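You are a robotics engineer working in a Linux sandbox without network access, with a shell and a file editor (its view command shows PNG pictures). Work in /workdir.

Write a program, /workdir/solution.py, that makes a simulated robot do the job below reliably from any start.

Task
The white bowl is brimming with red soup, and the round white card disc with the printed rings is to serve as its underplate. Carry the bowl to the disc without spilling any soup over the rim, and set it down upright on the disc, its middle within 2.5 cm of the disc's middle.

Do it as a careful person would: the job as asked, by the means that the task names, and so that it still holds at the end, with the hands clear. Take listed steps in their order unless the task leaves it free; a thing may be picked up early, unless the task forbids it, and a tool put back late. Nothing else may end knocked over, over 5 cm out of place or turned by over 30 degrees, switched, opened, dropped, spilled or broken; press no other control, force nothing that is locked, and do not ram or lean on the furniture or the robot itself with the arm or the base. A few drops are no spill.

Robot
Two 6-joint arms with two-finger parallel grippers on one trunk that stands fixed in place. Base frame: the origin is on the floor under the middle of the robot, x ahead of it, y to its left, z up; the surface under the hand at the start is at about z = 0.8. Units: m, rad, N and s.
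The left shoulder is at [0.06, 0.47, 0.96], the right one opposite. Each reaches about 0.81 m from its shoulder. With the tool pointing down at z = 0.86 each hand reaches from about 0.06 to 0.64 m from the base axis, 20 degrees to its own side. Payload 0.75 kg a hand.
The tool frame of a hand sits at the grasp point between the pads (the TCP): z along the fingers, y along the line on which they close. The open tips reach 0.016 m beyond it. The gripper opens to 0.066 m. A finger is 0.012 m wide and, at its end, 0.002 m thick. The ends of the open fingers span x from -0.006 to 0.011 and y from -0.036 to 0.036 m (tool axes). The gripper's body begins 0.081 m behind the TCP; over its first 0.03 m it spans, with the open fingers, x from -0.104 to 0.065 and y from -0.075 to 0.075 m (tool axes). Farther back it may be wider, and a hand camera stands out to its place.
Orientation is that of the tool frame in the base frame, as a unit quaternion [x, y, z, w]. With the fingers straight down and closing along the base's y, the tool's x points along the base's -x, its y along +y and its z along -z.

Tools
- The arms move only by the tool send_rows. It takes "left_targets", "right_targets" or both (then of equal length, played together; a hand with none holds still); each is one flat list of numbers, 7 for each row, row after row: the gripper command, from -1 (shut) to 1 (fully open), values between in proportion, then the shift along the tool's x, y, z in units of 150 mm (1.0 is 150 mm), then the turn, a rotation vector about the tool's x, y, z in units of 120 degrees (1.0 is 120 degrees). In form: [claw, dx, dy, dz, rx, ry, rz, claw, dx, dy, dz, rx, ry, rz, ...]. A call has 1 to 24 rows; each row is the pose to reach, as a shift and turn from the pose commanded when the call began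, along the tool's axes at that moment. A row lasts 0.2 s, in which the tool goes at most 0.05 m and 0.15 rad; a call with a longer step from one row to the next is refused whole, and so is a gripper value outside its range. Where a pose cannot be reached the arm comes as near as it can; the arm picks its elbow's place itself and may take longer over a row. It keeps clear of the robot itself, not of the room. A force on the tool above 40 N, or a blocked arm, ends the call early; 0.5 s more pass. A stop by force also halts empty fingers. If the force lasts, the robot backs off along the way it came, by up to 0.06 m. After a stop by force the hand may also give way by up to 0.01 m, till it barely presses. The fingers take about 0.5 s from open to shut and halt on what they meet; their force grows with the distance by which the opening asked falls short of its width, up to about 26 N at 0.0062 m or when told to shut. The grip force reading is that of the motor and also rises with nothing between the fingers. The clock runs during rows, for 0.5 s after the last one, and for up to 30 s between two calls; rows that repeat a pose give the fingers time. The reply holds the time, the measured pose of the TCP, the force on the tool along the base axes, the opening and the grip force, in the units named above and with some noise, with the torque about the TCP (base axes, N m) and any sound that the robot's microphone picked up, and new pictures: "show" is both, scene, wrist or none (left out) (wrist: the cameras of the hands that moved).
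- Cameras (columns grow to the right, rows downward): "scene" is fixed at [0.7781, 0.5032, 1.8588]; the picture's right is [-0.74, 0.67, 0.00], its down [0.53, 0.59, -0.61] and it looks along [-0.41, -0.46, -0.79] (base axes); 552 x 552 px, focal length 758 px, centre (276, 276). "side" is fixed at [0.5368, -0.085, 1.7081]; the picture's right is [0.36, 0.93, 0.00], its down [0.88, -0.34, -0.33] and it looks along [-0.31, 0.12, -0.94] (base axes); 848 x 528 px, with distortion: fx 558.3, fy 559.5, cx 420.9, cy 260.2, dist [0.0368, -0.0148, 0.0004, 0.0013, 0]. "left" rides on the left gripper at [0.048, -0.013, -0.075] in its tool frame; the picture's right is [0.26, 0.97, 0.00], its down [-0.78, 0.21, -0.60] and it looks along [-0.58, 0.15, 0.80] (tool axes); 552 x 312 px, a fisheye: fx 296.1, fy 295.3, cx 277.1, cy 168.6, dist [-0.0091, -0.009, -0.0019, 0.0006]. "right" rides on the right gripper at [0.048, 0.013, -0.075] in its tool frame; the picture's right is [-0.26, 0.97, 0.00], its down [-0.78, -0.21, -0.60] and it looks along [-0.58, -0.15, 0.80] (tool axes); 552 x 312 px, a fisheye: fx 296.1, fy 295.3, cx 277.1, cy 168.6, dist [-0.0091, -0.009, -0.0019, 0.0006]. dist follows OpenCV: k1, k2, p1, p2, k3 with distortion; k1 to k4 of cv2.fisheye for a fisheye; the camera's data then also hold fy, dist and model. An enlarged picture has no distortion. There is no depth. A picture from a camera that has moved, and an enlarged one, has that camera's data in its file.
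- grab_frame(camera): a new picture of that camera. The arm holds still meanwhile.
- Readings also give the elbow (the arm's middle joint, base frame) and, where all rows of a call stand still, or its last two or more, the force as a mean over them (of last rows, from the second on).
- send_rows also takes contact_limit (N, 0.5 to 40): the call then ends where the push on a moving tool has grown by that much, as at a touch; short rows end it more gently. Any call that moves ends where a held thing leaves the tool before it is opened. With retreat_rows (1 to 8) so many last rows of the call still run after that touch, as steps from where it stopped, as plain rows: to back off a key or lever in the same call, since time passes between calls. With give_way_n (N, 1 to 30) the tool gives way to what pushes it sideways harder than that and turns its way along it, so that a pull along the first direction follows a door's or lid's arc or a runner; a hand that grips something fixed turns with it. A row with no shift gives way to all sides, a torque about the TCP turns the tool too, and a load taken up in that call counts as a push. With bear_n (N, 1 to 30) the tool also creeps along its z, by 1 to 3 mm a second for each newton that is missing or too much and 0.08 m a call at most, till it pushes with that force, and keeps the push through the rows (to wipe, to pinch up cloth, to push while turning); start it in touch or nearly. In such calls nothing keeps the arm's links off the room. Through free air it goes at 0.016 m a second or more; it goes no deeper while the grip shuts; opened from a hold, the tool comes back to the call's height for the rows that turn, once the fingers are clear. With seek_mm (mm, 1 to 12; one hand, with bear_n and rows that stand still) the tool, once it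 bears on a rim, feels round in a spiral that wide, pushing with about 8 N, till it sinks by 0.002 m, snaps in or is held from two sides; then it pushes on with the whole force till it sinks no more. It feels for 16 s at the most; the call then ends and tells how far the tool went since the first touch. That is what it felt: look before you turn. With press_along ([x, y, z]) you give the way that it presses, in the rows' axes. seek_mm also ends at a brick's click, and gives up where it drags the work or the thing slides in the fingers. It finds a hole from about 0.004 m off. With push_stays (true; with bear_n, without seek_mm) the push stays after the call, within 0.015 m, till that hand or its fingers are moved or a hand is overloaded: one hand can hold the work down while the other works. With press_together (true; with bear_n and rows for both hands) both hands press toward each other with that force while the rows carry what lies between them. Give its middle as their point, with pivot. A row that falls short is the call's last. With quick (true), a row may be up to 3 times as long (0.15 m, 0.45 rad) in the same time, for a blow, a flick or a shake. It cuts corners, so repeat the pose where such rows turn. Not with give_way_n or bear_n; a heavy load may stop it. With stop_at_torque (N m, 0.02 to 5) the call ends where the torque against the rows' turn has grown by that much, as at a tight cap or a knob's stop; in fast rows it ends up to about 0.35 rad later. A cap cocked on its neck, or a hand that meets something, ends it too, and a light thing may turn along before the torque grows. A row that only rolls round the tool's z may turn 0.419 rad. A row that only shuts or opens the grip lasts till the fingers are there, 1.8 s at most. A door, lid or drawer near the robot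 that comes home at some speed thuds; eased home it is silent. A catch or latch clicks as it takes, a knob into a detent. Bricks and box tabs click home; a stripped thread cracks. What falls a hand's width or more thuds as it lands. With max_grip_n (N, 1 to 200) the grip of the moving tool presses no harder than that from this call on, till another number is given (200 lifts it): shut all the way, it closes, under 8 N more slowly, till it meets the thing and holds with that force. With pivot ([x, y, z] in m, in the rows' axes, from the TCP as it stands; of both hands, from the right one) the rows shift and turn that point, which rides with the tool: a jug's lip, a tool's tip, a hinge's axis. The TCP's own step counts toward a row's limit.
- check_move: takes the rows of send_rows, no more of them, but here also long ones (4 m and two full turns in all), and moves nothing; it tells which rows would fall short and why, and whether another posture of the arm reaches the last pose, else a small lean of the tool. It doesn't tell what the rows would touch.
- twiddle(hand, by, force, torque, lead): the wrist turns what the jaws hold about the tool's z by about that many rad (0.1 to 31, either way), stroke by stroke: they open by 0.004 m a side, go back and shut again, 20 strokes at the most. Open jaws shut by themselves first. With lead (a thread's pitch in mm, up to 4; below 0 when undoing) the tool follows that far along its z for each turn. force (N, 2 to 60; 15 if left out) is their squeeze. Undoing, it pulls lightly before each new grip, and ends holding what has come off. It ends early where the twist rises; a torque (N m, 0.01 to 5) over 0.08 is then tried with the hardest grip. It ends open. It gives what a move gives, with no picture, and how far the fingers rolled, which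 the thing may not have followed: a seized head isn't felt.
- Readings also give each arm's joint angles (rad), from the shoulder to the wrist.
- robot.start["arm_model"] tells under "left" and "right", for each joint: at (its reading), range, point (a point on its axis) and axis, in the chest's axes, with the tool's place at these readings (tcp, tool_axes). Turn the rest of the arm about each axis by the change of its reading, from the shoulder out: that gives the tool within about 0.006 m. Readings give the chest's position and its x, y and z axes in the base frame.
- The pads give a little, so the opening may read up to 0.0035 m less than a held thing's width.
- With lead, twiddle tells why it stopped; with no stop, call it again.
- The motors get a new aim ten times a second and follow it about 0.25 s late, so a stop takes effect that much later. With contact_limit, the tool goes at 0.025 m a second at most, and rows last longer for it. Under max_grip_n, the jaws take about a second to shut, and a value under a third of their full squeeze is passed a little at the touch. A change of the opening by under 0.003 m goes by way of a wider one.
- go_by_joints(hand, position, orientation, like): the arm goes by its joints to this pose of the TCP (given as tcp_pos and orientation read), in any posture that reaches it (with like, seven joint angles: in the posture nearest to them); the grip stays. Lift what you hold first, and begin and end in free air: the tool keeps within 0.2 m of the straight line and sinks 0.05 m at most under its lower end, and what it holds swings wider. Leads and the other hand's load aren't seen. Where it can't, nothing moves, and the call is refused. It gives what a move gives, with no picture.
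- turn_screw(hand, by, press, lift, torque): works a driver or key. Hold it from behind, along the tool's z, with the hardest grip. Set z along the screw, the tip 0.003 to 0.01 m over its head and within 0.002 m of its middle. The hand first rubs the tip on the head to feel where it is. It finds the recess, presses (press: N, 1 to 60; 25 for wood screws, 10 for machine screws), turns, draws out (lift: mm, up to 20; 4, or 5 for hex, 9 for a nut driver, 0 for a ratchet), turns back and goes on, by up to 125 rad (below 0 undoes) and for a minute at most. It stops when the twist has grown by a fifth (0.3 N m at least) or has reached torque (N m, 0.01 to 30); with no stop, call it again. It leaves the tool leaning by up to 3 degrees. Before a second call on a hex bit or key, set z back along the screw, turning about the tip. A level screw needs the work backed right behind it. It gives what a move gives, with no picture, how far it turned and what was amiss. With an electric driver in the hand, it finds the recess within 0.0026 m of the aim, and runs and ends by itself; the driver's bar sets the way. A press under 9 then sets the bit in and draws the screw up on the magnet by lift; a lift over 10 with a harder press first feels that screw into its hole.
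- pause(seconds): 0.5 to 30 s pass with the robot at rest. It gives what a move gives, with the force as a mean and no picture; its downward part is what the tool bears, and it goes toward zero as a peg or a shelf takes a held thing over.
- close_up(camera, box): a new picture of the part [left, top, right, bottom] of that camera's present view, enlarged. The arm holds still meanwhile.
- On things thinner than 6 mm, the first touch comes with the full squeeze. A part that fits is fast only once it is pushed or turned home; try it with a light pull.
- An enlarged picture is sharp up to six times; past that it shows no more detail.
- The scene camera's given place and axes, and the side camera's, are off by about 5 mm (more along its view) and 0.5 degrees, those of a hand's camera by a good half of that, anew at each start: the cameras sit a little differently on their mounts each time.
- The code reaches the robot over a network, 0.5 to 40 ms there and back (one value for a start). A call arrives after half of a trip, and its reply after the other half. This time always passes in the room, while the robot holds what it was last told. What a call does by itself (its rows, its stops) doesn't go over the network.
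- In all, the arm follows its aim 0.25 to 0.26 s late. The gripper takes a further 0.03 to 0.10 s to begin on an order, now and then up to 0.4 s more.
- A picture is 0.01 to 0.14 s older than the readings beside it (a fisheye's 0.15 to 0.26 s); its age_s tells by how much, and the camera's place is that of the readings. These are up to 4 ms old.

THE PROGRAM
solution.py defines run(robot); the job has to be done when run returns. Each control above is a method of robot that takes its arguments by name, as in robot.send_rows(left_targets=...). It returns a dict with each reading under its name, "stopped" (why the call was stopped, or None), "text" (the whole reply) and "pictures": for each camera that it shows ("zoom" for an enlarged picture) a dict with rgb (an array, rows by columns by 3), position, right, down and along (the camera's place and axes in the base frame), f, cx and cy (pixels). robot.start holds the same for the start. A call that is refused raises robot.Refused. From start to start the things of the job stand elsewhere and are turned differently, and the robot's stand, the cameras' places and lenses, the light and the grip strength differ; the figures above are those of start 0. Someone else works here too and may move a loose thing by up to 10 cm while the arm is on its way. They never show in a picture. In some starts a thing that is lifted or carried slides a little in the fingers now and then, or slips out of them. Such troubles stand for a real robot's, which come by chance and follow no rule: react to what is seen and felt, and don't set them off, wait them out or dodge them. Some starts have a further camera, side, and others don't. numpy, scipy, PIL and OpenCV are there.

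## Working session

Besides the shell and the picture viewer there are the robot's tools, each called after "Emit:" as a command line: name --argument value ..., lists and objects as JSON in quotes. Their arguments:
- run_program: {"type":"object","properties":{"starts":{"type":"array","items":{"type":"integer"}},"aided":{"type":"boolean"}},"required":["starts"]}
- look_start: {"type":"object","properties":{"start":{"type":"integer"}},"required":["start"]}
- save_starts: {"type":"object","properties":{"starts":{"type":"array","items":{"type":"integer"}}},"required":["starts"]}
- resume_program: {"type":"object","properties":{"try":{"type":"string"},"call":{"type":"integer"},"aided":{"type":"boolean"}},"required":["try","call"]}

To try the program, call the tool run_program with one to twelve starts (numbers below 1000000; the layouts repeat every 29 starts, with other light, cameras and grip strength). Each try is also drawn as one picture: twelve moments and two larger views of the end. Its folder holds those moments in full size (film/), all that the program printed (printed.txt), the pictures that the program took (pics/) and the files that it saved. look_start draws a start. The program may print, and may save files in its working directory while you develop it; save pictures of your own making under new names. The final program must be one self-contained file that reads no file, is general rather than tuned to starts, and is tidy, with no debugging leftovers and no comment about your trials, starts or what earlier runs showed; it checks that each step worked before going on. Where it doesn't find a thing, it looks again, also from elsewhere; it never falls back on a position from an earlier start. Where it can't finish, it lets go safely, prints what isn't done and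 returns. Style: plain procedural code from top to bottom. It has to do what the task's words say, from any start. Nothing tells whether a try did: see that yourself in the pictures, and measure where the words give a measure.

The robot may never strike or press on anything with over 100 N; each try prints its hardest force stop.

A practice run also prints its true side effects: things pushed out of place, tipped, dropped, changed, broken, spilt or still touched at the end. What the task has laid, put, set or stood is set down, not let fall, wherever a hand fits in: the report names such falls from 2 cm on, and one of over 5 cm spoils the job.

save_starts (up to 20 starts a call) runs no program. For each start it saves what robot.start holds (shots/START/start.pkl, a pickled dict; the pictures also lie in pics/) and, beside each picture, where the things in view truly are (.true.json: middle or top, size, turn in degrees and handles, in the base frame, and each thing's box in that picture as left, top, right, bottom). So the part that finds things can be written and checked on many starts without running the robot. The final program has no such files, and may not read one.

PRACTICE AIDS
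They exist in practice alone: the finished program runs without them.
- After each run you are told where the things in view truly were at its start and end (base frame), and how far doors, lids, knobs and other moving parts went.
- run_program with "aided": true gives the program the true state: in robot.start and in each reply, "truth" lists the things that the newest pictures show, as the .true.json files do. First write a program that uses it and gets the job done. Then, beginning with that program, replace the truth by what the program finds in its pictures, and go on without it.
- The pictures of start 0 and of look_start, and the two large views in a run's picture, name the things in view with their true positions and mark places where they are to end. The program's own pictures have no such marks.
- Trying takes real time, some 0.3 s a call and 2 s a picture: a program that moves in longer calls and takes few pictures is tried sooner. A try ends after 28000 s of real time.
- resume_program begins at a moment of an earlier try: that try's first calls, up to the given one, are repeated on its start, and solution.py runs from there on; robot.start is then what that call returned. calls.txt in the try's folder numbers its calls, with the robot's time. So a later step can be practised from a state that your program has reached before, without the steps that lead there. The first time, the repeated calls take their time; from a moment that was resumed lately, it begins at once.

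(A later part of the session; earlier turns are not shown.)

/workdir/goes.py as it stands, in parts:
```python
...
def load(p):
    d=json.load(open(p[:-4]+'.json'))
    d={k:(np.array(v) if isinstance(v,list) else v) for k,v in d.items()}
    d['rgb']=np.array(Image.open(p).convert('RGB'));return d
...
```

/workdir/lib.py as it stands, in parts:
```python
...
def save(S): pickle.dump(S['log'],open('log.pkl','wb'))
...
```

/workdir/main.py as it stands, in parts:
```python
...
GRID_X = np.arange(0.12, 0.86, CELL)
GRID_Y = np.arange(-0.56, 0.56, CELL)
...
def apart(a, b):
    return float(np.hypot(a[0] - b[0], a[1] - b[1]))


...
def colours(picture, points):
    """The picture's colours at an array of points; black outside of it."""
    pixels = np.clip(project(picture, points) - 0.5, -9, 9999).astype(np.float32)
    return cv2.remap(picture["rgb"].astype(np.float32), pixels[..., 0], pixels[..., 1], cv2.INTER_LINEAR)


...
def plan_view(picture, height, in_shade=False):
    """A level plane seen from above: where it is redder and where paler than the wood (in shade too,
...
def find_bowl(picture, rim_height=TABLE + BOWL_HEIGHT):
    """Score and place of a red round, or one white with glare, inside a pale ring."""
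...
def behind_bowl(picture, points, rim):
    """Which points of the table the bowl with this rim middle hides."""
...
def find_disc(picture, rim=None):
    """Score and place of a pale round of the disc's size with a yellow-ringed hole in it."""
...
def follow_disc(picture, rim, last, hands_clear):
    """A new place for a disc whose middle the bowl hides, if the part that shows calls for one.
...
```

Emit:
run_program --starts '[132,191,134,135,136,220,249,137,161,278,155,307]'

```text
start 132: the program ran to its end; ended at 90 s after 76 calls; force stops 0; side effects: none; picture: runs/044_start132/film.png
truly, at the start (base frame, m): bead bowl middle [0.487, -0.023, 0.826], turned -26.0 degrees; braiding disc middle [0.542, 0.008, 0.801], turned -177.0 degrees; gift box lid middle [0.595, 0.305, 0.824], turned -86.0 degrees; gift box middle [0.595, 0.305, 0.815], turned -86.0 degrees; dip dish middle [0.705, 0.25, 0.815], turned -90.0 degrees
truly, at the end (base frame, m): bead bowl middle [0.534, 0.013, 0.827], turned -23.0 degrees; braiding disc middle [0.539, 0.007, 0.801], turned 179.0 degrees; sponge middle [0.465, 0.575, 0.816]; chasing hammer middle [0.323, -0.747, 0.812], turned 88.0 degrees; gift box lid middle [0.595, 0.305, 0.824], turned -86.0 degrees; silver bangle middle [0.595, 0.48, 0.804], turned -90.0 degrees; steel bench block middle [0.595, -0.52, 0.81], turned -85.0 degrees; gift box middle [0.595, 0.305, 0.815], turned -86.0 degrees; order card middle [0.435, -0.685, 0.8], turned -87.0 degrees; rubber stamp middle [0.59, -0.63, 0.839], turned -10.0 degrees; resin pendant middle [0.663, 0.423, 0.803], turned -30.0 degrees
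truly, parts that move: spray bottle trigger turns from 0 (shut) to 20 (open) degrees: -0 at the start, -0 to -0 on the way, -0 at the end; tweezer leg turns from 0 (shut) to 8 (open) degrees: -0 at the start, -0 to -0 on the way, -0 at the end
The bowl stands on the disc, about 5 mm from its middle.

start 191: the program ran to its end; ended at 206 s after 180 calls; force stops 0; side effects: none; picture: runs/044_start191/film.png
truly, at the start (base frame, m): bead bowl middle [0.518, -0.089, 0.826], turned -76.0 degrees; braiding disc middle [0.629, 0.045, 0.801], turned -89.0 degrees; gift box lid middle [0.595, 0.305, 0.824], turned -86.0 degrees; gift box middle [0.595, 0.305, 0.815], turned -86.0 degrees; dip dish middle [0.705, 0.25, 0.815], turned -90.0 degrees; copper wire reel middle [0.69, 0.335, 0.81], turned -90.0 degrees; steel bench block middle [0.595, -0.52, 0.81], turned -85.0 degrees; spray bottle middle [0.355, 0.575, 0.935], turned 180.0 degrees; eye pin middle [0.743, -0.155, 0.801], turned -87.0 degrees; silver bangle middle [0.595, 0.48, 0.804], turned -90.0 degrees; resin pendant middle [0.663, 0.423, 0.803], turned -30.0 degrees; crimp bead packet middle [0.745, -0.096, 0.802], turned -90.0 degrees; eye pin bag middle [0.767, -0.158, 0.801], turned -90.0 degrees; tweezers middle [0.762, 0.107, 0.803], turned -90.0 degrees; tweezer leg middle [0.773, 0.109, 0.803], turned to -0.0 degrees (shut 0.0, open 8.0); head pin middle [0.763, 0.062, 0.803], turned -90.0 degrees
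truly, at the end (base frame, m): bead bowl middle [0.624, 0.049, 0.827], turned -47.0 degrees; braiding disc middle [0.631, 0.043, 0.801], turned -88.0 degrees; measuring jug middle [0.385, 0.72, 0.872], turned 110.0 degrees; chasing hammer middle [0.323, -0.747, 0.812], turned 88.0 degrees; gift box lid middle [0.595, 0.305, 0.824], turned -86.0 degrees; silver bangle middle [0.595, 0.48, 0.804], turned -90.0 degrees; steel bench block middle [0.595, -0.52, 0.81], turned -85.0 degrees; gift box middle [0.595, 0.305, 0.815], turned -86.0 degrees; order card middle [0.435, -0.685, 0.8], turned -87.0 degrees; rubber stamp middle [0.59, -0.63, 0.839], turned -10.0 degrees; resin pendant middle [0.663, 0.423, 0.803], turned -30.0 degrees
truly, parts that move: tweezer leg turns from 0 (shut) to 8 (open) degrees: -0 at the start, -0 to -0 on the way, -0 at the end; eye pin bag zip turns from 0 (shut) to 80 (open) degrees: -0 at the start, -0 to -0 on the way, -0 at the end; dark bracelet last link turns from 0 (shut) to 100 (open) degrees: -0 at the start, -0 to -0 on the way, -0 at the end; earring hook turns from 0 (shut) to 80 (open) degrees: 0 at the start, 0 to 0 on the way, 0 at the end; dark bracelet tenth link turns from 0 (shut) to 100 (open) degrees: -0 at the start, -0 to -0 on the way, -0 at the end; head pin bag zip turns from 0 (shut) to 80 (open) degrees: -0 at the start, -0 to -0 on the way, -0 at the end; amber bracelet first link turns from 0 (shut) to 100 (open) degrees: -0 at the start, -0 to -0 on the way, -0 at the end
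The bowl stands on the disc, about 8 mm from its middle.

start 134: the program ran to its end; ended at 109 s after 96 calls; force stops 0; side effects: none; picture: runs/044_start134/film.png
truly, at the start (base frame, m): bead bowl middle [0.362, 0.019, 0.826], turned 113.0 degrees; braiding disc middle [0.557, 0.131, 0.801], turned -76.0 degrees
truly, at the end (base frame, m): bead bowl middle [0.558, 0.13, 0.827], turned 144.0 degrees; braiding disc middle [0.559, 0.13, 0.801], turned -76.0 degrees; spray bottle trigger middle [0.392, 0.625, 1.025], turned to -0.0 degrees (shut 0.0, open 20.0); spray bottle middle [0.355, 0.625, 0.935], turned 180.0 degrees; chasing hammer middle [0.323, -0.697, 0.812], turned 88.0 degrees; sponge middle [0.465, 0.625, 0.816]; order card middle [0.435, -0.635, 0.8], turned -87.0 degrees; gift box lid middle [0.595, 0.355, 0.824], turned -86.0 degrees; steel bench block middle [0.595, -0.47, 0.81], turned -85.0 degrees; gift box middle [0.595, 0.355, 0.815], turned -86.0 degrees; rubber stamp middle [0.59, -0.58, 0.839], turned -10.0 degrees; silver bangle middle [0.595, 0.53, 0.804], turned -90.0 degrees; measuring jug middle [0.385, 0.77, 0.872], turned 110.0 degrees
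truly, parts that move: spray bottle trigger turns from 0 (shut) to 20 (open) degrees: -0 at the start, -0 to -0 on the way, -0 at the end; tweezer leg turns from 0 (shut) to 8 (open) degrees: -0 at the start, -0 to -0 on the way, -0 at the end; head pin bag zip turns from 0 (shut) to 80 (open) degrees: -0 at the start, -0 to -0 on the way, -0 at the end
The bowl stands on the disc, about 1 mm from its middle.

start 135: the program ran to its end; ended at 109 s after 100 calls; force stops 0; side effects: none; picture: runs/044_start135/film.png
truly, at the start (base frame, m): bead bowl middle [0.322, -0.203, 0.826], turned -87.0 degrees; braiding disc middle [0.502, 0.033, 0.801], turned -71.0 degrees; gift box lid middle [0.545, 0.305, 0.824], turned -86.0 degrees; gift box middle [0.545, 0.305, 0.815], turned -86.0 degrees
truly, at the end (base frame, m): bead bowl middle [0.502, 0.033, 0.827], turned -82.0 degrees; braiding disc middle [0.503, 0.034, 0.801], turned -71.0 degrees; spray bottle trigger middle [0.342, 0.575, 1.025], turned to -0.0 degrees (shut 0.0, open 20.0); spray bottle middle [0.305, 0.575, 0.935], turned 180.0 degrees; sponge middle [0.415, 0.575, 0.816]; gift box lid middle [0.545, 0.305, 0.824], turned -86.0 degrees; measuring jug middle [0.335, 0.72, 0.872], turned 110.0 degrees; silver bangle middle [0.545, 0.48, 0.804], turned -90.0 degrees; steel bench block middle [0.545, -0.52, 0.81], turned -85.0 degrees; gift box middle [0.545, 0.305, 0.815], turned -86.0 degrees; chasing hammer middle [0.273, -0.747, 0.812], turned 88.0 degrees; order card middle [0.385, -0.685, 0.8], turned -87.0 degrees; rubber stamp middle [0.54, -0.63, 0.839], turned -10.0 degrees; resin pendant middle [0.613, 0.423, 0.803], turned -30.0 degrees; copper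 blank middle [0.615, -0.525, 0.801], turned -90.0 degrees; copper wire reel middle [0.64, 0.335, 0.81], turned -90.0 degrees
truly, parts that move: spray bottle trigger turns from 0 (shut) to 20 (open) degrees: -0 at the start, -0 to -0 on the way, -0 at the end; eye pin bag zip turns from 0 (shut) to 80 (open) degrees: -0 at the start, -0 to -0 on the way, -0 at the end; dark bracelet last link turns from 0 (shut) to 100 (open) degrees: -0 at the start, -0 to -0 on the way, -0 at the end; tweezer leg turns from 0 (shut) to 8 (open) degrees: -0 at the start, -0 to -0 on the way, -0 at the end; head pin bag zip turns from 0 (shut) to 80 (open) degrees: -0 at the start, -0 to -0 on the way, -0 at the end; dark bracelet third link turns from 0 (shut) to 100 (open) degrees: 0 at the start, 0 to 0 on the way, 0 at the end
The bowl stands on the disc, about 1 mm from its middle.

start 136: the program ran to its end; ended at 132 s after 122 calls; force stops 0; side effects: none; picture: runs/044_start136/film.png
truly, at the start (base frame, m): bead bowl middle [0.354, -0.295, 0.826], turned 61.0 degrees; braiding disc middle [0.491, 0.047, 0.801], turned 92.0 degrees; steel bench block middle [0.545, -0.52, 0.81], turned -85.0 degrees; copper blank middle [0.615, -0.525, 0.801], turned -90.0 degrees; rubber stamp middle [0.54, -0.63, 0.839], turned -10.0 degrees; leather tag middle [0.662, -0.474, 0.801], turned -96.0 degrees
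truly, at the end (base frame, m): bead bowl middle [0.495, 0.049, 0.827], turned 78.0 degrees; braiding disc middle [0.493, 0.049, 0.801], turned 92.0 degrees; spray bottle middle [0.305, 0.575, 0.935], turned -180.0 degrees; sponge middle [0.415, 0.575, 0.816]; gift box lid middle [0.545, 0.305, 0.824], turned -86.0 degrees; measuring jug middle [0.335, 0.72, 0.872], turned 110.0 degrees; silver bangle middle [0.545, 0.48, 0.804], turned -90.0 degrees; steel bench block middle [0.545, -0.52, 0.81], turned -85.0 degrees; gift box middle [0.545, 0.305, 0.815], turned -86.0 degrees; chasing hammer middle [0.273, -0.747, 0.812], turned 88.0 degrees; order card middle [0.385, -0.685, 0.8], turned -87.0 degrees; rubber stamp middle [0.54, -0.63, 0.839], turned -10.0 degrees; resin pendant middle [0.613, 0.423, 0.803], turned -30.0 degrees; silver ring middle [0.615, 0.48, 0.803], turned -90.0 degrees; copper blank middle [0.615, -0.525, 0.801], turned -90.0 degrees; copper wire reel middle [0.64, 0.335, 0.81], turned -90.0 degrees
truly, parts that move: eye pin bag zip turns from 0 (shut) to 80 (open) degrees: -0 at the start, -0 to -0 on the way, -0 at the end; dark bracelet last link turns from 0 (shut) to 100 (open) degrees: -0 at the start, -0 to -0 on the way, -0 at the end; earring hook turns from 0 (shut) to 80 (open) degrees: 0 at the start, 0 to 0 on the way, 0 at the end; tweezer leg turns from 0 (shut) to 8 (open) degrees: -0 at the start, -0 to -0 on the way, -0 at the end; head pin bag zip turns from 0 (shut) to 80 (open) degrees: -0 at the start, -0 to -0 on the way, -0 at the end
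The bowl stands on the disc, about 4 mm from its middle.

start 220: the program ran to its end; ended at 216 s after 168 calls; force stops 0; side effects: none; picture: runs/044_start220/film.png
truly, at the start (base frame, m): bead bowl middle [0.518, -0.089, 0.826], turned -76.0 degrees; braiding disc middle [0.629, 0.045, 0.801], turned -89.0 degrees; gift box lid middle [0.595, 0.305, 0.824], turned -86.0 degrees; gift box middle [0.595, 0.305, 0.815], turned -86.0 degrees; spray bottle trigger middle [0.392, 0.575, 1.025], turned to -0.0 degrees (shut 0.0, open 20.0)
truly, at the end (base frame, m): bead bowl middle [0.622, 0.049, 0.827], turned -53.0 degrees; braiding disc middle [0.63, 0.045, 0.801], turned -89.0 degrees; spray bottle trigger middle [0.392, 0.575, 1.025], turned to -0.0 degrees (shut 0.0, open 20.0); spray bottle middle [0.355, 0.575, 0.935], turned 180.0 degrees; sponge middle [0.465, 0.575, 0.816]; measuring jug middle [0.385, 0.72, 0.872], turned 110.0 degrees; chasing hammer middle [0.323, -0.747, 0.812], turned 88.0 degrees; gift box lid middle [0.595, 0.305, 0.824], turned -86.0 degrees; steel bench block middle [0.595, -0.52, 0.81], turned -85.0 degrees; silver bangle middle [0.595, 0.48, 0.804], turned -90.0 degrees; order card middle [0.435, -0.685, 0.8], turned -87.0 degrees; gift box middle [0.595, 0.305, 0.815], turned -86.0 degrees
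truly, parts that move: spray bottle trigger turns from 0 (shut) to 20 (open) degrees: -0 at the start, -0 to -0 on the way, -0 at the end; dark bracelet last link turns from 0 (shut) to 100 (open) degrees: -0 at the start, -0 to -0 on the way, -0 at the end; earring hook turns from 0 (shut) to 80 (open) degrees: 0 at the start, 0 to 0 on the way, 0 at the end; dark bracelet tenth link turns from 0 (shut) to 100 (open) degrees: -0 at the start, -0 to -0 on the way, -0 at the end; dark bracelet ninth link turns from 0 (shut) to 100 (open) degrees: -0 at the start, -0 to -0 on the way, -0 at the end; eye pin bag zip turns from 0 (shut) to 80 (open) degrees: -0 at the start, -0 to -0 on the way, -0 at the end; tweezer leg turns from 0 (shut) to 8 (open) degrees: -0 at the start, -0 to -0 on the way, -0 at the end; amber bracelet first link turns from 0 (shut) to 100 (open) degrees: -0 at the start, -0 to -0 on the way, -0 at the end
The bowl stands on the disc, about 15 mm from its middle.

start 249: the program ran to its end; ended at 311 s after 228 calls; force stops 0; side effects: none; picture: runs/044_start249/film.png
truly, at the start (base frame, m): bead bowl middle [0.518, -0.089, 0.826], turned -76.0 degrees; braiding disc middle [0.629, 0.045, 0.801], turned -89.0 degrees; chasing hammer middle [0.323, -0.747, 0.812], turned 88.0 degrees; order card middle [0.435, -0.685, 0.8], turned -87.0 degrees; ink pad middle [0.44, -0.835, 0.808], turned 0.0 degrees; kitchen scale tare button middle [0.554, -0.855, 0.819], slid to -0.0 (shut 0.0, open 0.002); gift box lid middle [0.595, 0.305, 0.824], turned -86.0 degrees; rubber stamp middle [0.59, -0.63, 0.839], turned -10.0 degrees; gift box middle [0.595, 0.305, 0.815], turned -86.0 degrees; kitchen scale middle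 [0.64, -0.8, 0.809], turned -90.0 degrees; steel bench block middle [0.595, -0.52, 0.81], turned -85.0 degrees; dip dish middle [0.705, 0.25, 0.815], turned -90.0 degrees; spray bottle trigger middle [0.392, 0.575, 1.025], turned to -0.0 degrees (shut 0.0, open 20.0); spray bottle middle [0.355, 0.575, 0.935], turned 180.0 degrees
truly, at the end (base frame, m): bead bowl middle [0.627, 0.052, 0.827], turned -46.0 degrees; braiding disc middle [0.633, 0.043, 0.801], turned -88.0 degrees; spray bottle trigger middle [0.392, 0.575, 1.025], turned to -0.0 degrees (shut 0.0, open 20.0); spray bottle middle [0.355, 0.575, 0.935], turned 180.0 degrees; sponge middle [0.465, 0.575, 0.816]; measuring jug middle [0.385, 0.72, 0.872], turned 110.0 degrees; gift box lid middle [0.595, 0.305, 0.824], turned -86.0 degrees; chasing hammer middle [0.323, -0.747, 0.812], turned 88.0 degrees; silver bangle middle [0.595, 0.48, 0.804], turned -90.0 degrees; steel bench block middle [0.595, -0.52, 0.81], turned -85.0 degrees; gift box middle [0.595, 0.305, 0.815], turned -86.0 degrees; order card middle [0.435, -0.685, 0.8], turned -87.0 degrees; rubber stamp middle [0.59, -0.63, 0.839], turned -10.0 degrees; resin pendant middle [0.663, 0.423, 0.803], turned -30.0 degrees
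truly, parts that move: kitchen scale tare button slides from 0 (shut) to 2 (open) mm: -0 at the start, -0 to -0 on the way, -0 at the end; spray bottle trigger turns from 0 (shut) to 20 (open) degrees: -0 at the start, -0 to -0 on the way, -0 at the end; eye pin bag zip turns from 0 (shut) to 80 (open) degrees: -0 at the start, -0 to -0 on the way, -0 at the end; dark bracelet last link turns from 0 (shut) to 100 (open) degrees: -0 at the start, -0 to -0 on the way, -0 at the end; earring hook turns from 0 (shut) to 80 (open) degrees: 0 at the start, 0 to 0 on the way, 0 at the end; dark bracelet tenth link turns from 0 (shut) to 100 (open) degrees: -0 at the start, -0 to -0 on the way, -0 at the end; tweezer leg turns from 0 (shut) to 8 (open) degrees: -0 at the start, -0 to -0 on the way, -0 at the end; head pin bag zip turns from 0 (shut) to 80 (open) degrees: -0 at the start, -0 to -0 on the way, -0 at the end
Not done: the disc is nowhere to be seen.

start 137: the program ran to its end; ended at 125 s after 110 calls; force stops 0; side effects: none; picture: runs/044_start137/film.png
truly, at the start (base frame, m): bead bowl middle [0.454, -0.054, 0.826], turned 1.0 degrees; braiding disc middle [0.648, 0.108, 0.801], turned -94.0 degrees; gift box lid middle [0.595, 0.355, 0.824], turned -86.0 degrees; gift box middle [0.595, 0.355, 0.815], turned -86.0 degrees; dip dish middle [0.705, 0.3, 0.815], turned -90.0 degrees; copper wire reel middle [0.69, 0.385, 0.81], turned -90.0 degrees; resin pendant middle [0.663, 0.473, 0.803], turned -30.0 degrees; silver bangle middle [0.595, 0.53, 0.804], turned -90.0 degrees; spray bottle middle [0.355, 0.625, 0.935], turned 180.0 degrees; tweezers middle [0.762, 0.157, 0.803], turned -90.0 degrees; tweezer leg middle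 [0.773, 0.159, 0.803], turned to -0.0 degrees (shut 0.0, open 8.0); head pin middle [0.763, 0.112, 0.803], turned -90.0 degrees; head pin middle [0.765, 0.107, 0.803], turned -90.0 degrees; head pin middle [0.765, 0.104, 0.803], turned -90.0 degrees; head pin bag middle [0.781, 0.105, 0.803], turned -90.0 degrees; crimp tube packet middle [0.753, 0.032, 0.804], turned -90.0 degrees
truly, at the end (base frame, m): bead bowl middle [0.653, 0.108, 0.827], turned 18.0 degrees; braiding disc middle [0.65, 0.107, 0.801], turned -94.0 degrees; chasing hammer middle [0.323, -0.697, 0.812], turned 88.0 degrees; sponge middle [0.465, 0.625, 0.816]; order card middle [0.435, -0.635, 0.8], turned -87.0 degrees; gift box lid middle [0.595, 0.355, 0.824], turned -86.0 degrees; steel bench block middle [0.595, -0.47, 0.81], turned -85.0 degrees; gift box middle [0.595, 0.355, 0.815], turned -86.0 degrees; rubber stamp middle [0.59, -0.58, 0.839], turned -10.0 degrees; silver bangle middle [0.595, 0.53, 0.804], turned -90.0 degrees
truly, parts that move: tweezer leg turns from 0 (shut) to 8 (open) degrees: -0 at the start, -0 to -0 on the way, -0 at the end; earring hook turns from 0 (shut) to 80 (open) degrees: 0 at the start, 0 to 0 on the way, 0 at the end; dark bracelet last link turns from 0 (shut) to 100 (open) degrees: -0 at the start, -0 to -0 on the way, -0 at the end; head pin bag zip turns from 0 (shut) to 80 (open) degrees: -0 at the start, -0 to -0 on the way, -0 at the end; amber bracelet first link turns from 0 (shut) to 100 (open) degrees: -0 at the start, -0 to -0 on the way, -0 at the end
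The bowl stands on the disc, about 3 mm from its middle.

start 161: the program ran to its end; ended at 92 s after 76 calls; force stops 0; side effects: none; picture: runs/044_start161/film.png
truly, at the start (base frame, m): bead bowl middle [0.487, -0.023, 0.826], turned -26.0 degrees; braiding disc middle [0.542, 0.008, 0.801], turned -177.0 degrees; gift box lid middle [0.595, 0.305, 0.824], turned -86.0 degrees; gift box middle [0.595, 0.305, 0.815], turned -86.0 degrees; spray bottle trigger middle [0.392, 0.575, 1.025], turned to -0.0 degrees (shut 0.0, open 20.0)
truly, at the end (base frame, m): bead bowl middle [0.544, 0.004, 0.827], turned -17.0 degrees; braiding disc middle [0.543, 0.006, 0.801], turned -179.0 degrees; spray bottle middle [0.355, 0.575, 0.935], turned -180.0 degrees; sponge middle [0.465, 0.575, 0.816]; measuring jug middle [0.385, 0.72, 0.872], turned 110.0 degrees; chasing hammer middle [0.323, -0.747, 0.812], turned 88.0 degrees; gift box lid middle [0.595, 0.305, 0.824], turned -86.0 degrees; silver bangle middle [0.595, 0.48, 0.804], turned -90.0 degrees; steel bench block middle [0.595, -0.52, 0.81], turned -85.0 degrees; gift box middle [0.595, 0.305, 0.815], turned -86.0 degrees; order card middle [0.435, -0.685, 0.8], turned -87.0 degrees; rubber stamp middle [0.59, -0.63, 0.839], turned -10.0 degrees; resin pendant middle [0.663, 0.423, 0.803], turned -30.0 degrees
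truly, parts that move: spray bottle trigger turns from 0 (shut) to 20 (open) degrees: -0 at the start, -0 to -0 on the way, -0 at the end; tweezer leg turns from 0 (shut) to 8 (open) degrees: -0 at the start, -0 to -0 on the way, -0 at the end; dark bracelet last link turns from 0 (shut) to 100 (open) degrees: -0 at the start, -0 to -0 on the way, -0 at the end; eye pin bag zip turns from 0 (shut) to 80 (open) degrees: -0 at the start, -0 to -0 on the way, -0 at the end; head pin bag zip turns from 0 (shut) to 80 (open) degrees: -0 at the start, -0 to -0 on the way, -0 at the end
The bowl stands on the disc, about 3 mm from its middle.

start 278: the program ran to its end; ended at 283 s after 235 calls; force stops 0; side effects: none; picture: runs/044_start278/film.png
truly, at the start (base frame, m): bead bowl middle [0.518, -0.089, 0.826], turned -76.0 degrees; braiding disc middle [0.629, 0.045, 0.801], turned -89.0 degrees; gift box lid middle [0.595, 0.305, 0.824], turned -86.0 degrees; gift box middle [0.595, 0.305, 0.815], turned -86.0 degrees; dip dish middle [0.705, 0.25, 0.815], turned -90.0 degrees
truly, at the end (base frame, m): bead bowl middle [0.625, 0.047, 0.827], turned -45.0 degrees; braiding disc middle [0.63, 0.045, 0.801], turned -88.0 degrees; spray bottle middle [0.355, 0.575, 0.935], turned 180.0 degrees; sponge middle [0.465, 0.575, 0.816]; measuring jug middle [0.385, 0.72, 0.872], turned 110.0 degrees; chasing hammer middle [0.323, -0.747, 0.812], turned 88.0 degrees; gift box lid middle [0.595, 0.305, 0.824], turned -86.0 degrees; silver bangle middle [0.595, 0.48, 0.804], turned -90.0 degrees; gift box middle [0.595, 0.305, 0.815], turned -86.0 degrees; steel bench block middle [0.595, -0.52, 0.81], turned -85.0 degrees; order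 card middle [0.435, -0.685, 0.8], turned -87.0 degrees; rubber stamp middle [0.59, -0.63, 0.839], turned -10.0 degrees; resin pendant middle [0.663, 0.423, 0.803], turned -30.0 degrees
truly, parts that move: spray bottle trigger turns from 0 (shut) to 20 (open) degrees: -0 at the start, -0 to -0 on the way, -0 at the end; dark bracelet last link turns from 0 (shut) to 100 (open) degrees: -0 at the start, -0 to -0 on the way, -0 at the end; green bag zip turns from 0 (shut) to 80 (open) degrees: -0 at the start, -0 to -0 on the way, -0 at the end; earring hook turns from 0 (shut) to 80 (open) degrees: 0 at the start, 0 to 0 on the way, 0 at the end; dark bracelet tenth link turns from 0 (shut) to 100 (open) degrees: -0 at the start, -0 to -0 on the way, -0 at the end; dark bracelet ninth link turns from 0 (shut) to 100 (open) degrees: -0 at the start, -0 to -0 on the way, -0 at the end; eye pin bag zip turns from 0 (shut) to 80 (open) degrees: -0 at the start, -0 to -0 on the way, -0 at the end; tweezer leg turns from 0 (shut) to 8 (open) degrees: -0 at the start, -0 to -0 on the way, -0 at the end
The bowl stands on the disc, about 6 mm from its middle.

start 155: the program ran to its end; ended at 255 s after 214 calls; force stops 0; side effects: none; picture: runs/044_start155/film.png
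truly, at the start (base frame, m): bead bowl middle [0.424, -0.229, 0.826], turned 161.0 degrees; braiding disc middle [0.555, -0.004, 0.801], turned 37.0 degrees; gift box lid middle [0.545, 0.305, 0.824], turned -86.0 degrees; gift box middle [0.545, 0.305, 0.815], turned -86.0 degrees; crimp tube packet middle [0.703, -0.018, 0.804], turned -90.0 degrees; head pin middle [0.712, 0.052, 0.802], turned -90.0 degrees; head pin middle [0.713, 0.062, 0.803], turned -90.0 degrees; head pin middle [0.715, 0.054, 0.803], turned -90.0 degrees; head pin middle [0.715, 0.057, 0.803], turned -90.0 degrees; dip dish middle [0.655, 0.25, 0.815], turned -90.0 degrees; crimp bead packet middle [0.695, -0.096, 0.802], turned -90.0 degrees; head pin bag middle [0.731, 0.055, 0.803], turned -90.0 degrees; tweezers middle [0.712, 0.107, 0.803], turned -90.0 degrees; tweezer leg middle [0.723, 0.109, 0.803], turned to -0.0 degrees (shut 0.0, open 8.0); drop earring middle [0.72, -0.071, 0.806], turned -90.0 degrees; eye pin middle [0.693, -0.155, 0.801], turned -87.0 degrees
truly, at the end (base frame, m): bead bowl middle [0.557, -0.003, 0.827], turned -163.0 degrees; braiding disc middle [0.556, -0.004, 0.801], turned 37.0 degrees; spray bottle middle [0.305, 0.575, 0.935], turned 180.0 degrees; sponge middle [0.415, 0.575, 0.816]; gift box lid middle [0.545, 0.305, 0.824], turned -86.0 degrees; measuring jug middle [0.335, 0.72, 0.872], turned 110.0 degrees; silver bangle middle [0.545, 0.48, 0.804], turned -90.0 degrees; steel bench block middle [0.545, -0.52, 0.81], turned -85.0 degrees; gift box middle [0.545, 0.305, 0.815], turned -86.0 degrees; chasing hammer middle [0.273, -0.747, 0.812], turned 88.0 degrees; order card middle [0.385, -0.685, 0.8], turned -87.0 degrees; rubber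 stamp middle [0.54, -0.63, 0.839], turned -10.0 degrees; resin pendant middle [0.613, 0.423, 0.803], turned -30.0 degrees; silver ring middle [0.615, 0.48, 0.803], turned -90.0 degrees; copper blank middle [0.615, -0.525, 0.801], turned -90.0 degrees; copper wire reel middle [0.64, 0.335, 0.81], turned -90.0 degrees
truly, parts that move: tweezer leg turns from 0 (shut) to 8 (open) degrees: -0 at the start, -0 to -0 on the way, -0 at the end; eye pin bag zip turns from 0 (shut) to 80 (open) degrees: -0 at the start, -0 to -0 on the way, -0 at the end; dark bracelet last link turns from 0 (shut) to 100 (open) degrees: -0 at the start, -0 to -0 on the way, -0 at the end; earring hook turns from 0 (shut) to 80 (open) degrees: 0 at the start, 0 to 0 on the way, 0 at the end; green bag zip turns from 0 (shut) to 80 (open) degrees: -0 at the start, -0 to -0 on the way, -0 at the end; dark bracelet tenth link turns from 0 (shut) to 100 (open) degrees: -0 at the start, -0 to -0 on the way, -0 at the end; dark bracelet ninth link turns from 0 (shut) to 100 (open) degrees: -0 at the start, -0 to -0 on the way, -0 at the end
The bowl stands on the disc, about 2 mm from its middle.

start 307: the program ran to its end; ended at 288 s after 243 calls; force stops 0; side effects: none; picture: runs/044_start307/film.png
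truly, at the start (base frame, m): bead bowl middle [0.518, -0.089, 0.826], turned -76.0 degrees; braiding disc middle [0.629, 0.045, 0.801], turned -89.0 degrees; gift box lid middle [0.595, 0.305, 0.824], turned -86.0 degrees; gift box middle [0.595, 0.305, 0.815], turned -86.0 degrees; spray bottle trigger middle [0.392, 0.575, 1.025], turned to -0.0 degrees (shut 0.0, open 20.0); dip dish middle [0.705, 0.25, 0.815], turned -90.0 degrees; spray bottle middle [0.355, 0.575, 0.935], turned 180.0 degrees
truly, at the end (base frame, m): bead bowl middle [0.623, 0.047, 0.827], turned -47.0 degrees; braiding disc middle [0.63, 0.044, 0.801], turned -88.0 degrees; spray bottle trigger middle [0.392, 0.575, 1.025], turned to -0.0 degrees (shut 0.0, open 20.0); spray bottle middle [0.355, 0.575, 0.935], turned 180.0 degrees; sponge middle [0.465, 0.575, 0.816]; measuring jug middle [0.385, 0.72, 0.872], turned 110.0 degrees; gift box lid middle [0.595, 0.305, 0.824], turned -86.0 degrees; chasing hammer middle [0.323, -0.747, 0.812], turned 88.0 degrees; silver bangle middle [0.595, 0.48, 0.804], turned -90.0 degrees; gift box middle [0.595, 0.305, 0.815], turned -86.0 degrees; steel bench block middle [0.595, -0.52, 0.81], turned -85.0 degrees; order card middle [0.435, -0.685, 0.8], turned -87.0 degrees; resin pendant middle [0.663, 0.423, 0.803], turned -30.0 degrees
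truly, parts that move: spray bottle trigger turns from 0 (shut) to 20 (open) degrees: -0 at the start, -0 to -0 on the way, -0 at the end; eye pin bag zip turns from 0 (shut) to 80 (open) degrees: -0 at the start, -0 to -0 on the way, -0 at the end; dark bracelet last link turns from 0 (shut) to 100 (open) degrees: -0 at the start, -0 to -0 on the way, -0 at the end; earring hook turns from 0 (shut) to 80 (open) degrees: 0 at the start, 0 to 0 on the way, 0 at the end; dark bracelet tenth link turns from 0 (shut) to 100 (open) degrees: -0 at the start, -0 to -0 on the way, -0 at the end; tweezer leg turns from 0 (shut) to 8 (open) degrees: -0 at the start, -0 to -0 on the way, -0 at the end; head pin bag zip turns from 0 (shut) to 80 (open) degrees: -0 at the start, -0 to -0 on the way, -0 at the end
The bowl stands on the disc, about 10 mm from its middle.
```

```bash
cd /workdir && ls runs/044_start249 runs/044_start249/pics | tr '\n' ' ' | cut -c1-2500; echo; cat goes.py | head -20; tail -45 runs/044_start249/calls.txt | cut -c1-110
```

```text
runs/044_start249: calls.txt film film.png pics printed.txt solution.py  runs/044_start249/pics: 000_left.json 000_left.png 000_right.json 000_right.png 000_scene.json 000_scene.png 000_side.json 000_side.png 005_scene.json 005_scene.png 006_side.json 006_side.png 010_right.json 010_right.png 012_right.json 012_right.png 016_right.json 016_right.png 018_right.json 018_right.png 033_right.json 033_right.png 036_right.json 036_right.png 037_scene.json 037_scene.png 038_side.json 038_side.png 041_right.json 041_right.png 042_scene.json 042_scene.png 043_side.json 043_side.png 046_right.json 046_right.png 047_scene.json 047_scene.png 048_side.json 048_side.png 051_right.json 051_right.png 052_scene.json 052_scene.png 053_side.json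 053_side.png 056_right.json 056_right.png 060_right.json 060_right.png 063_right.json 063_right.png 067_right.json 067_right.png 070_right.json 070_right.png 080_scene.json 080_scene.png 081_side.json 081_side.png 085_left.json 085_left.png 087_left.json 087_left.png 091_left.json 091_left.png 105_left.json 105_left.png 108_left.json 108_left.png 109_scene.json 109_scene.png 110_side.json 110_side.png 113_left.json 113_left.png 117_left.json 117_left.png 118_scene.json 118_scene.png 119_side.json 119_side.png 122_left.json 122_left.png 123_scene.json 123_scene.png 124_side.json 124_side.png 127_left.json 127_left.png 128_scene.json 128_scene.png 129_side.json 129_side.png 134_left.json 134_left.png 135_scene.json 135_scene.png 136_side.json 136_side.png 140_left.json 140_left.png 141_scene.json 141_scene.png 142_side.json 142_side.png 146_left.json 146_left.png 150_left.json 150_left.png 151_scene.json 151_scene.png 152_side.json 152_side.png 156_left.json 156_left.png 157_scene.json 157_scene.png 158_side.json 158_side.png 161_left.json 161_left.png 164_left.json 164_left.png 168_left.json 168_left.png 183_scene.json 183_scene.png 184_side.json 184_side.png 191_left.json 191_left.png 194_left.json 194_left.png 197_left.json 197_left.png 200_left.json 200_left.png 202_left.json 202_left.png 204_left.json 204_left.png 213_scene.json 213_scene.png 214_side.json 214_side.png 216_scene.json 216_scene.png 217_side.json 217_side.png 218_left.json 218_left.png 221_scene.json 221_scene.png 222_side.json 222_side.png 223_right.json 223_right.png 226_scene.json 226_scene.png 227_side.json 227_side.png 228_left.json 228_left.png 231_scene.json 231_scene.png 232_side.json 232_side.png 233_right.json 233_right.png 239_scene.json 239_scene.png 240

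import sys,glob,json,os,numpy as np,cv2
import solution_a as S
from PIL import Image
def load(p):
    d=json.load(open(p[:-4]+'.json'))
    d={k:(np.array(v) if isinstance(v,list) else v) for k,v in d.items()}
    d['rgb']=np.array(Image.open(p).convert('RGB'));return d
if __name__=='__main__':
  for d in sorted(sum([glob.glob('runs/%s*'%a) for a in sys.argv[1:]],[])):
    P=[p for p in sorted(glob.glob(d+'/pics/*.png')) if not os.path.basename(p).startswith('000')]
    seq=[];goes=[]
    for p in P:
        n=os.path.basename(p)[:-4].split('_')
        if n[1] in('left','right'):
            j=json.load(open(p[:-4]+'.json'));z=j['position'][2]
            if z>0.985 and (not goes or len(goes[-1])>1): goes.append([])
            if goes: goes[-1].append((n[0],n[1],p))
    print(d[5:],'side' if glob.glob(d+'/pics/000_side.png') else 'NOSIDE',[(g[0][1][0],g[0][0],len(g)) for g in goes])
184 233.5 s send_rows
185 235.4 s send_rows
186 238.2 s send_rows
187 240.3 s send_rows
188 242.4 s send_rows
189 245.6 s send_rows
190 245.6 s grab_frame
191 246.0 s grab_frame
192 250.4 s send_rows
193 250.4 s grab_frame
194 250.8 s grab_frame
195 251.1 s grab_frame
196 255.6 s send_rows
197 259.7 s send_rows
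198 259.7 s grab_frame
199 260.0 s grab_frame
200 260.3 s grab_frame
201 264.7 s send_rows
202 269.0 s send_rows
203 269.1 s grab_frame
204 269.4 s grab_frame
205 269.6 s grab_frame
206 274.2 s send_rows
207 278.6 s send_rows
208 278.6 s grab_frame
209 278.9 s grab_frame
210 279.2 s grab_frame
211 283.8 s send_rows
212 286.5 s send_rows
213 288.6 s send_rows
214 291.2 s send_rows
215 293.1 s send_rows
216 293.2 s grab_frame
217 293.5 s grab_frame
218 293.8 s grab_frame
219 296.0 s send_rows
220 297.9 s send_rows
221 299.9 s send_rows
222 302.2 s send_rows
223 304.9 s send_rows
224 306.9 s send_rows
225 306.9 s grab_frame
226 307.2 s grab_frame
227 307.5 s grab_frame
228 310.7 s send_rows
```

View /workdir/runs/044_start249/film.png

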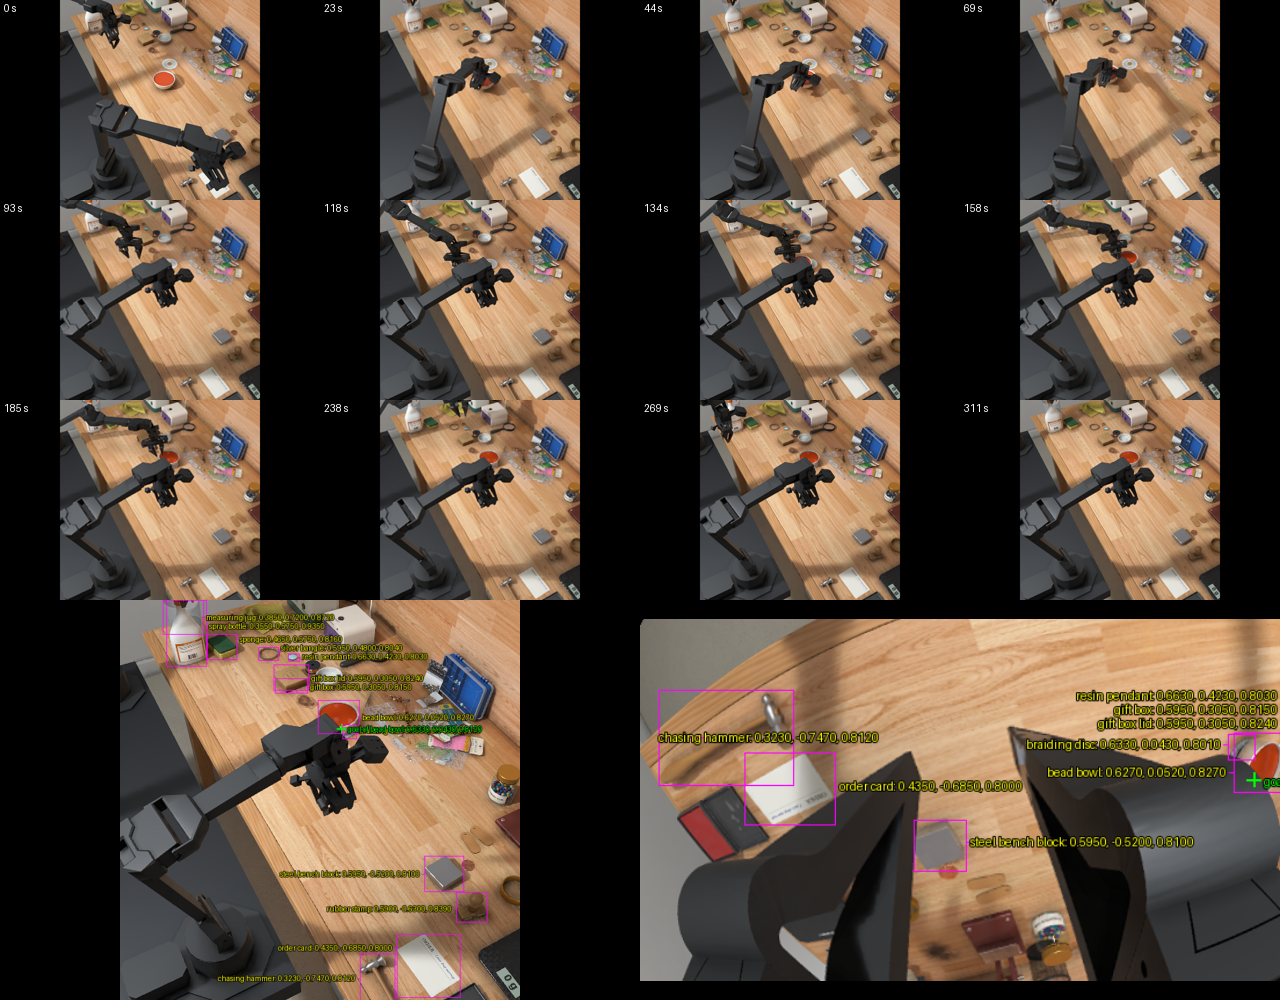

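```bash
cd /workdir && cat > rp.py <<'E'
import sys,glob,os,numpy as np,final_c as S
from goes import load
d=sys.argv[1];last={}
for p in sorted(glob.glob(d+'/pics/*.png')):
    n,cam=os.path.basename(p)[:-4].split('_')
    if n=='000' or (cam in('left','right') and int(n)<int(sys.argv[2])): continue
    P=load(p);sb,b=S.find_bowl(P,0.855);sd,dd=S.find_disc(P,b if sb>0.36 else None)
    o='%s %-5s bowl %.2f %s disc %.2f %s'%(n,cam,sb,b[:2].round(3),sd,dd[:2].round(3))
    if sd>0.36: last[cam]=dd
    elif sb>0.36 and cam in last and S.apart(b,last[cam])<0.11:
        for c in(False,True):
            f=S.follow_disc(P,b,last[cam],c);o+=' | %s'%(None if f is None else ((f-last[cam])[:2]*1e3).round())
    print(o)
E
python3 rp.py runs/044_start249 215
```

```text
005 scene bowl 0.15 [ 0.817 -0.202] disc 0.27 [0.635 0.059]
006 side  bowl 0.80 [ 0.519 -0.089] disc 0.95 [0.631 0.047]
037 scene bowl 0.15 [ 0.817 -0.202] disc 0.62 [0.636 0.059]
038 side  bowl 0.54 [ 0.527 -0.089] disc 0.95 [0.631 0.047]
042 scene bowl 0.15 [ 0.817 -0.202] disc 0.82 [0.636 0.058]
043 side  bowl 0.49 [ 0.506 -0.063] disc 0.95 [0.631 0.047]
047 scene bowl 0.15 [ 0.817 -0.202] disc 0.90 [0.635 0.058]
048 side  bowl 0.49 [ 0.485 -0.035] disc 0.95 [0.631 0.047]
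052 scene bowl 0.15 [ 0.817 -0.202] disc 0.90 [0.635 0.058]
053 side  bowl 0.51 [ 0.465 -0.008] disc 0.95 [0.631 0.047]
080 scene bowl 0.15 [ 0.817 -0.202] disc 0.24 [0.635 0.058]
081 side  bowl 0.83 [ 0.469 -0.008] disc 0.94 [0.631 0.047]
109 scene bowl 0.15 [ 0.817 -0.202] disc 0.22 [0.636 0.058]
110 side  bowl 0.72 [ 0.471 -0.01 ] disc 0.95 [0.631 0.047]
118 scene bowl 0.15 [ 0.817 -0.202] disc 0.22 [0.636 0.058]
119 side  bowl 0.75 [0.504 0.001] disc 0.96 [0.631 0.047]
123 scene bowl 0.15 [ 0.817 -0.202] disc 0.22 [0.636 0.058]
124 side  bowl 0.72 [0.533 0.015] disc 0.94 [0.631 0.047]
128 scene bowl 0.15 [ 0.817 -0.202] disc 0.07 [0.634 0.056]
129 side  bowl 0.76 [0.565 0.027] disc 0.94 [0.631 0.047]
135 scene bowl 0.24 [0.59  0.046] disc 0.07 [ 0.609 -0.55 ]
136 side  bowl 0.74 [0.585 0.035] disc 0.07 [ 0.783 -0.017] | None | None
141 scene bowl 0.35 [0.606 0.054] disc 0.07 [ 0.609 -0.55 ]
142 side  bowl 0.79 [0.601 0.041] disc 0.07 [ 0.783 -0.017] | None | None
151 scene bowl 0.49 [0.623 0.062] disc 0.07 [ 0.609 -0.55 ] | None | [-57.  16.]
152 side  bowl 0.85 [0.618 0.048] disc 0.07 [ 0.783 -0.016] | None | None
157 scene bowl 0.58 [0.631 0.067] disc 0.07 [ 0.609 -0.55 ] | None | [-57.  14.]
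158 side  bowl 0.85 [0.626 0.053] disc 0.07 [ 0.783 -0.016] | None | None
183 scene bowl 0.60 [0.631 0.061] disc 0.07 [ 0.608 -0.549] | None | [-57.  16.]
184 side  bowl 0.85 [0.629 0.051] disc 0.07 [ 0.783 -0.016] | None | None
213 scene bowl 0.60 [0.631 0.061] disc 0.07 [ 0.609 -0.55 ] | None | [-57.  16.]
214 side  bowl 0.85 [0.629 0.051] disc 0.07 [ 0.783 -0.015] | None | None
216 scene bowl 0.60 [0.631 0.061] disc 0.07 [ 0.609 -0.55 ] | None | [-57.  16.]
217 side  bowl 0.85 [0.629 0.051] disc 0.07 [ 0.783 -0.016] | None | None
218 left  bowl 0.41 [0.607 0.044] disc 0.06 [0.797 0.519]
221 scene bowl 0.85 [0.63 0.06] disc 0.07 [ 0.61 -0.55] | None | [ 1. -6.]
222 side  bowl 0.86 [0.629 0.051] disc 0.07 [ 0.783 -0.016] | None | [ 3. -5.]
223 right bowl 0.13 [ 0.816 -0.142] disc 0.06 [ 0.75  -0.072]
226 scene bowl 0.57 [0.631 0.06 ] disc 0.07 [ 0.609 -0.55 ] | None | [-59.   8.]
227 side  bowl 0.85 [0.629 0.051] disc 0.07 [ 0.783 -0.016] | None | None
228 left  bowl 0.46 [0.591 0.045] disc 0.07 [0.848 0.444]
231 scene bowl 0.85 [0.63 0.06] disc 0.08 [0.234 0.427] | None | [ 1. -4.]
232 side  bowl 0.86 [0.629 0.051] disc 0.09 [ 0.783 -0.017] | None | None
233 right bowl 0.09 [0.502 0.274] disc 0.09 [ 0.249 -0.328]
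239 scene bowl 0.57 [0.631 0.061] disc 0.08 [ 0.609 -0.55 ] | None | [-59.   8.]
240 side  bowl 0.85 [0.629 0.051] disc 0.07 [ 0.783 -0.015] | None | None
241 left  bowl 0.13 [ 0.813 -0.397] disc 0.06 [0.844 0.333]
248 scene bowl 0.82 [0.63 0.06] disc 0.08 [ 0.607 -0.549] | None | [ 1. -6.]
249 side  bowl 0.85 [0.629 0.051] disc 0.07 [ 0.783 -0.015] | None | None
250 right bowl 0.14 [0.621 0.039] disc 0.07 [ 0.284 -0.54 ]
```

```bash
cd /workdir && cat > pv.py <<'E'
import sys,numpy as np,final_c as S
from goes import load
from PIL import Image
T=[]
for p in sys.argv[1:]:
    P=load(p);_,b=S.find_bowl(P)
    _,pale,shown,pts=S.plan_view(P,S.DISC_TOP,True);hid=S.behind_bowl(P,pts,b)
    a=int((b[0]-S.GRID_X[0])/S.CELL);c=int((b[1]-S.GRID_Y[0])/S.CELL);sl=np.s_[a-70:a+70,c-70:c+70]
    rgb=S.colours(P,pts)[sl].clip(0,255)
    m=np.stack([pale*255]*3,-1);m[~shown]=(0,0,160);m[hid]=(160,0,0)
    T.append(np.vstack([rgb,m[sl]]))
im=Image.fromarray(np.hstack(T).astype(np.uint8));im.resize((im.width*2,im.height*2),0).save('v/pv.png')
E
python3 pv.py runs/044_start249/pics/183_scene.png runs/044_start249/pics/184_side.png runs/044_start249/pics/221_scene.png $(ls runs/036_start104/pics/*_scene.png | tail -1) $(ls runs/036_start104/pics/*_side.png | tail -1)
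```

```text
(no output)
```

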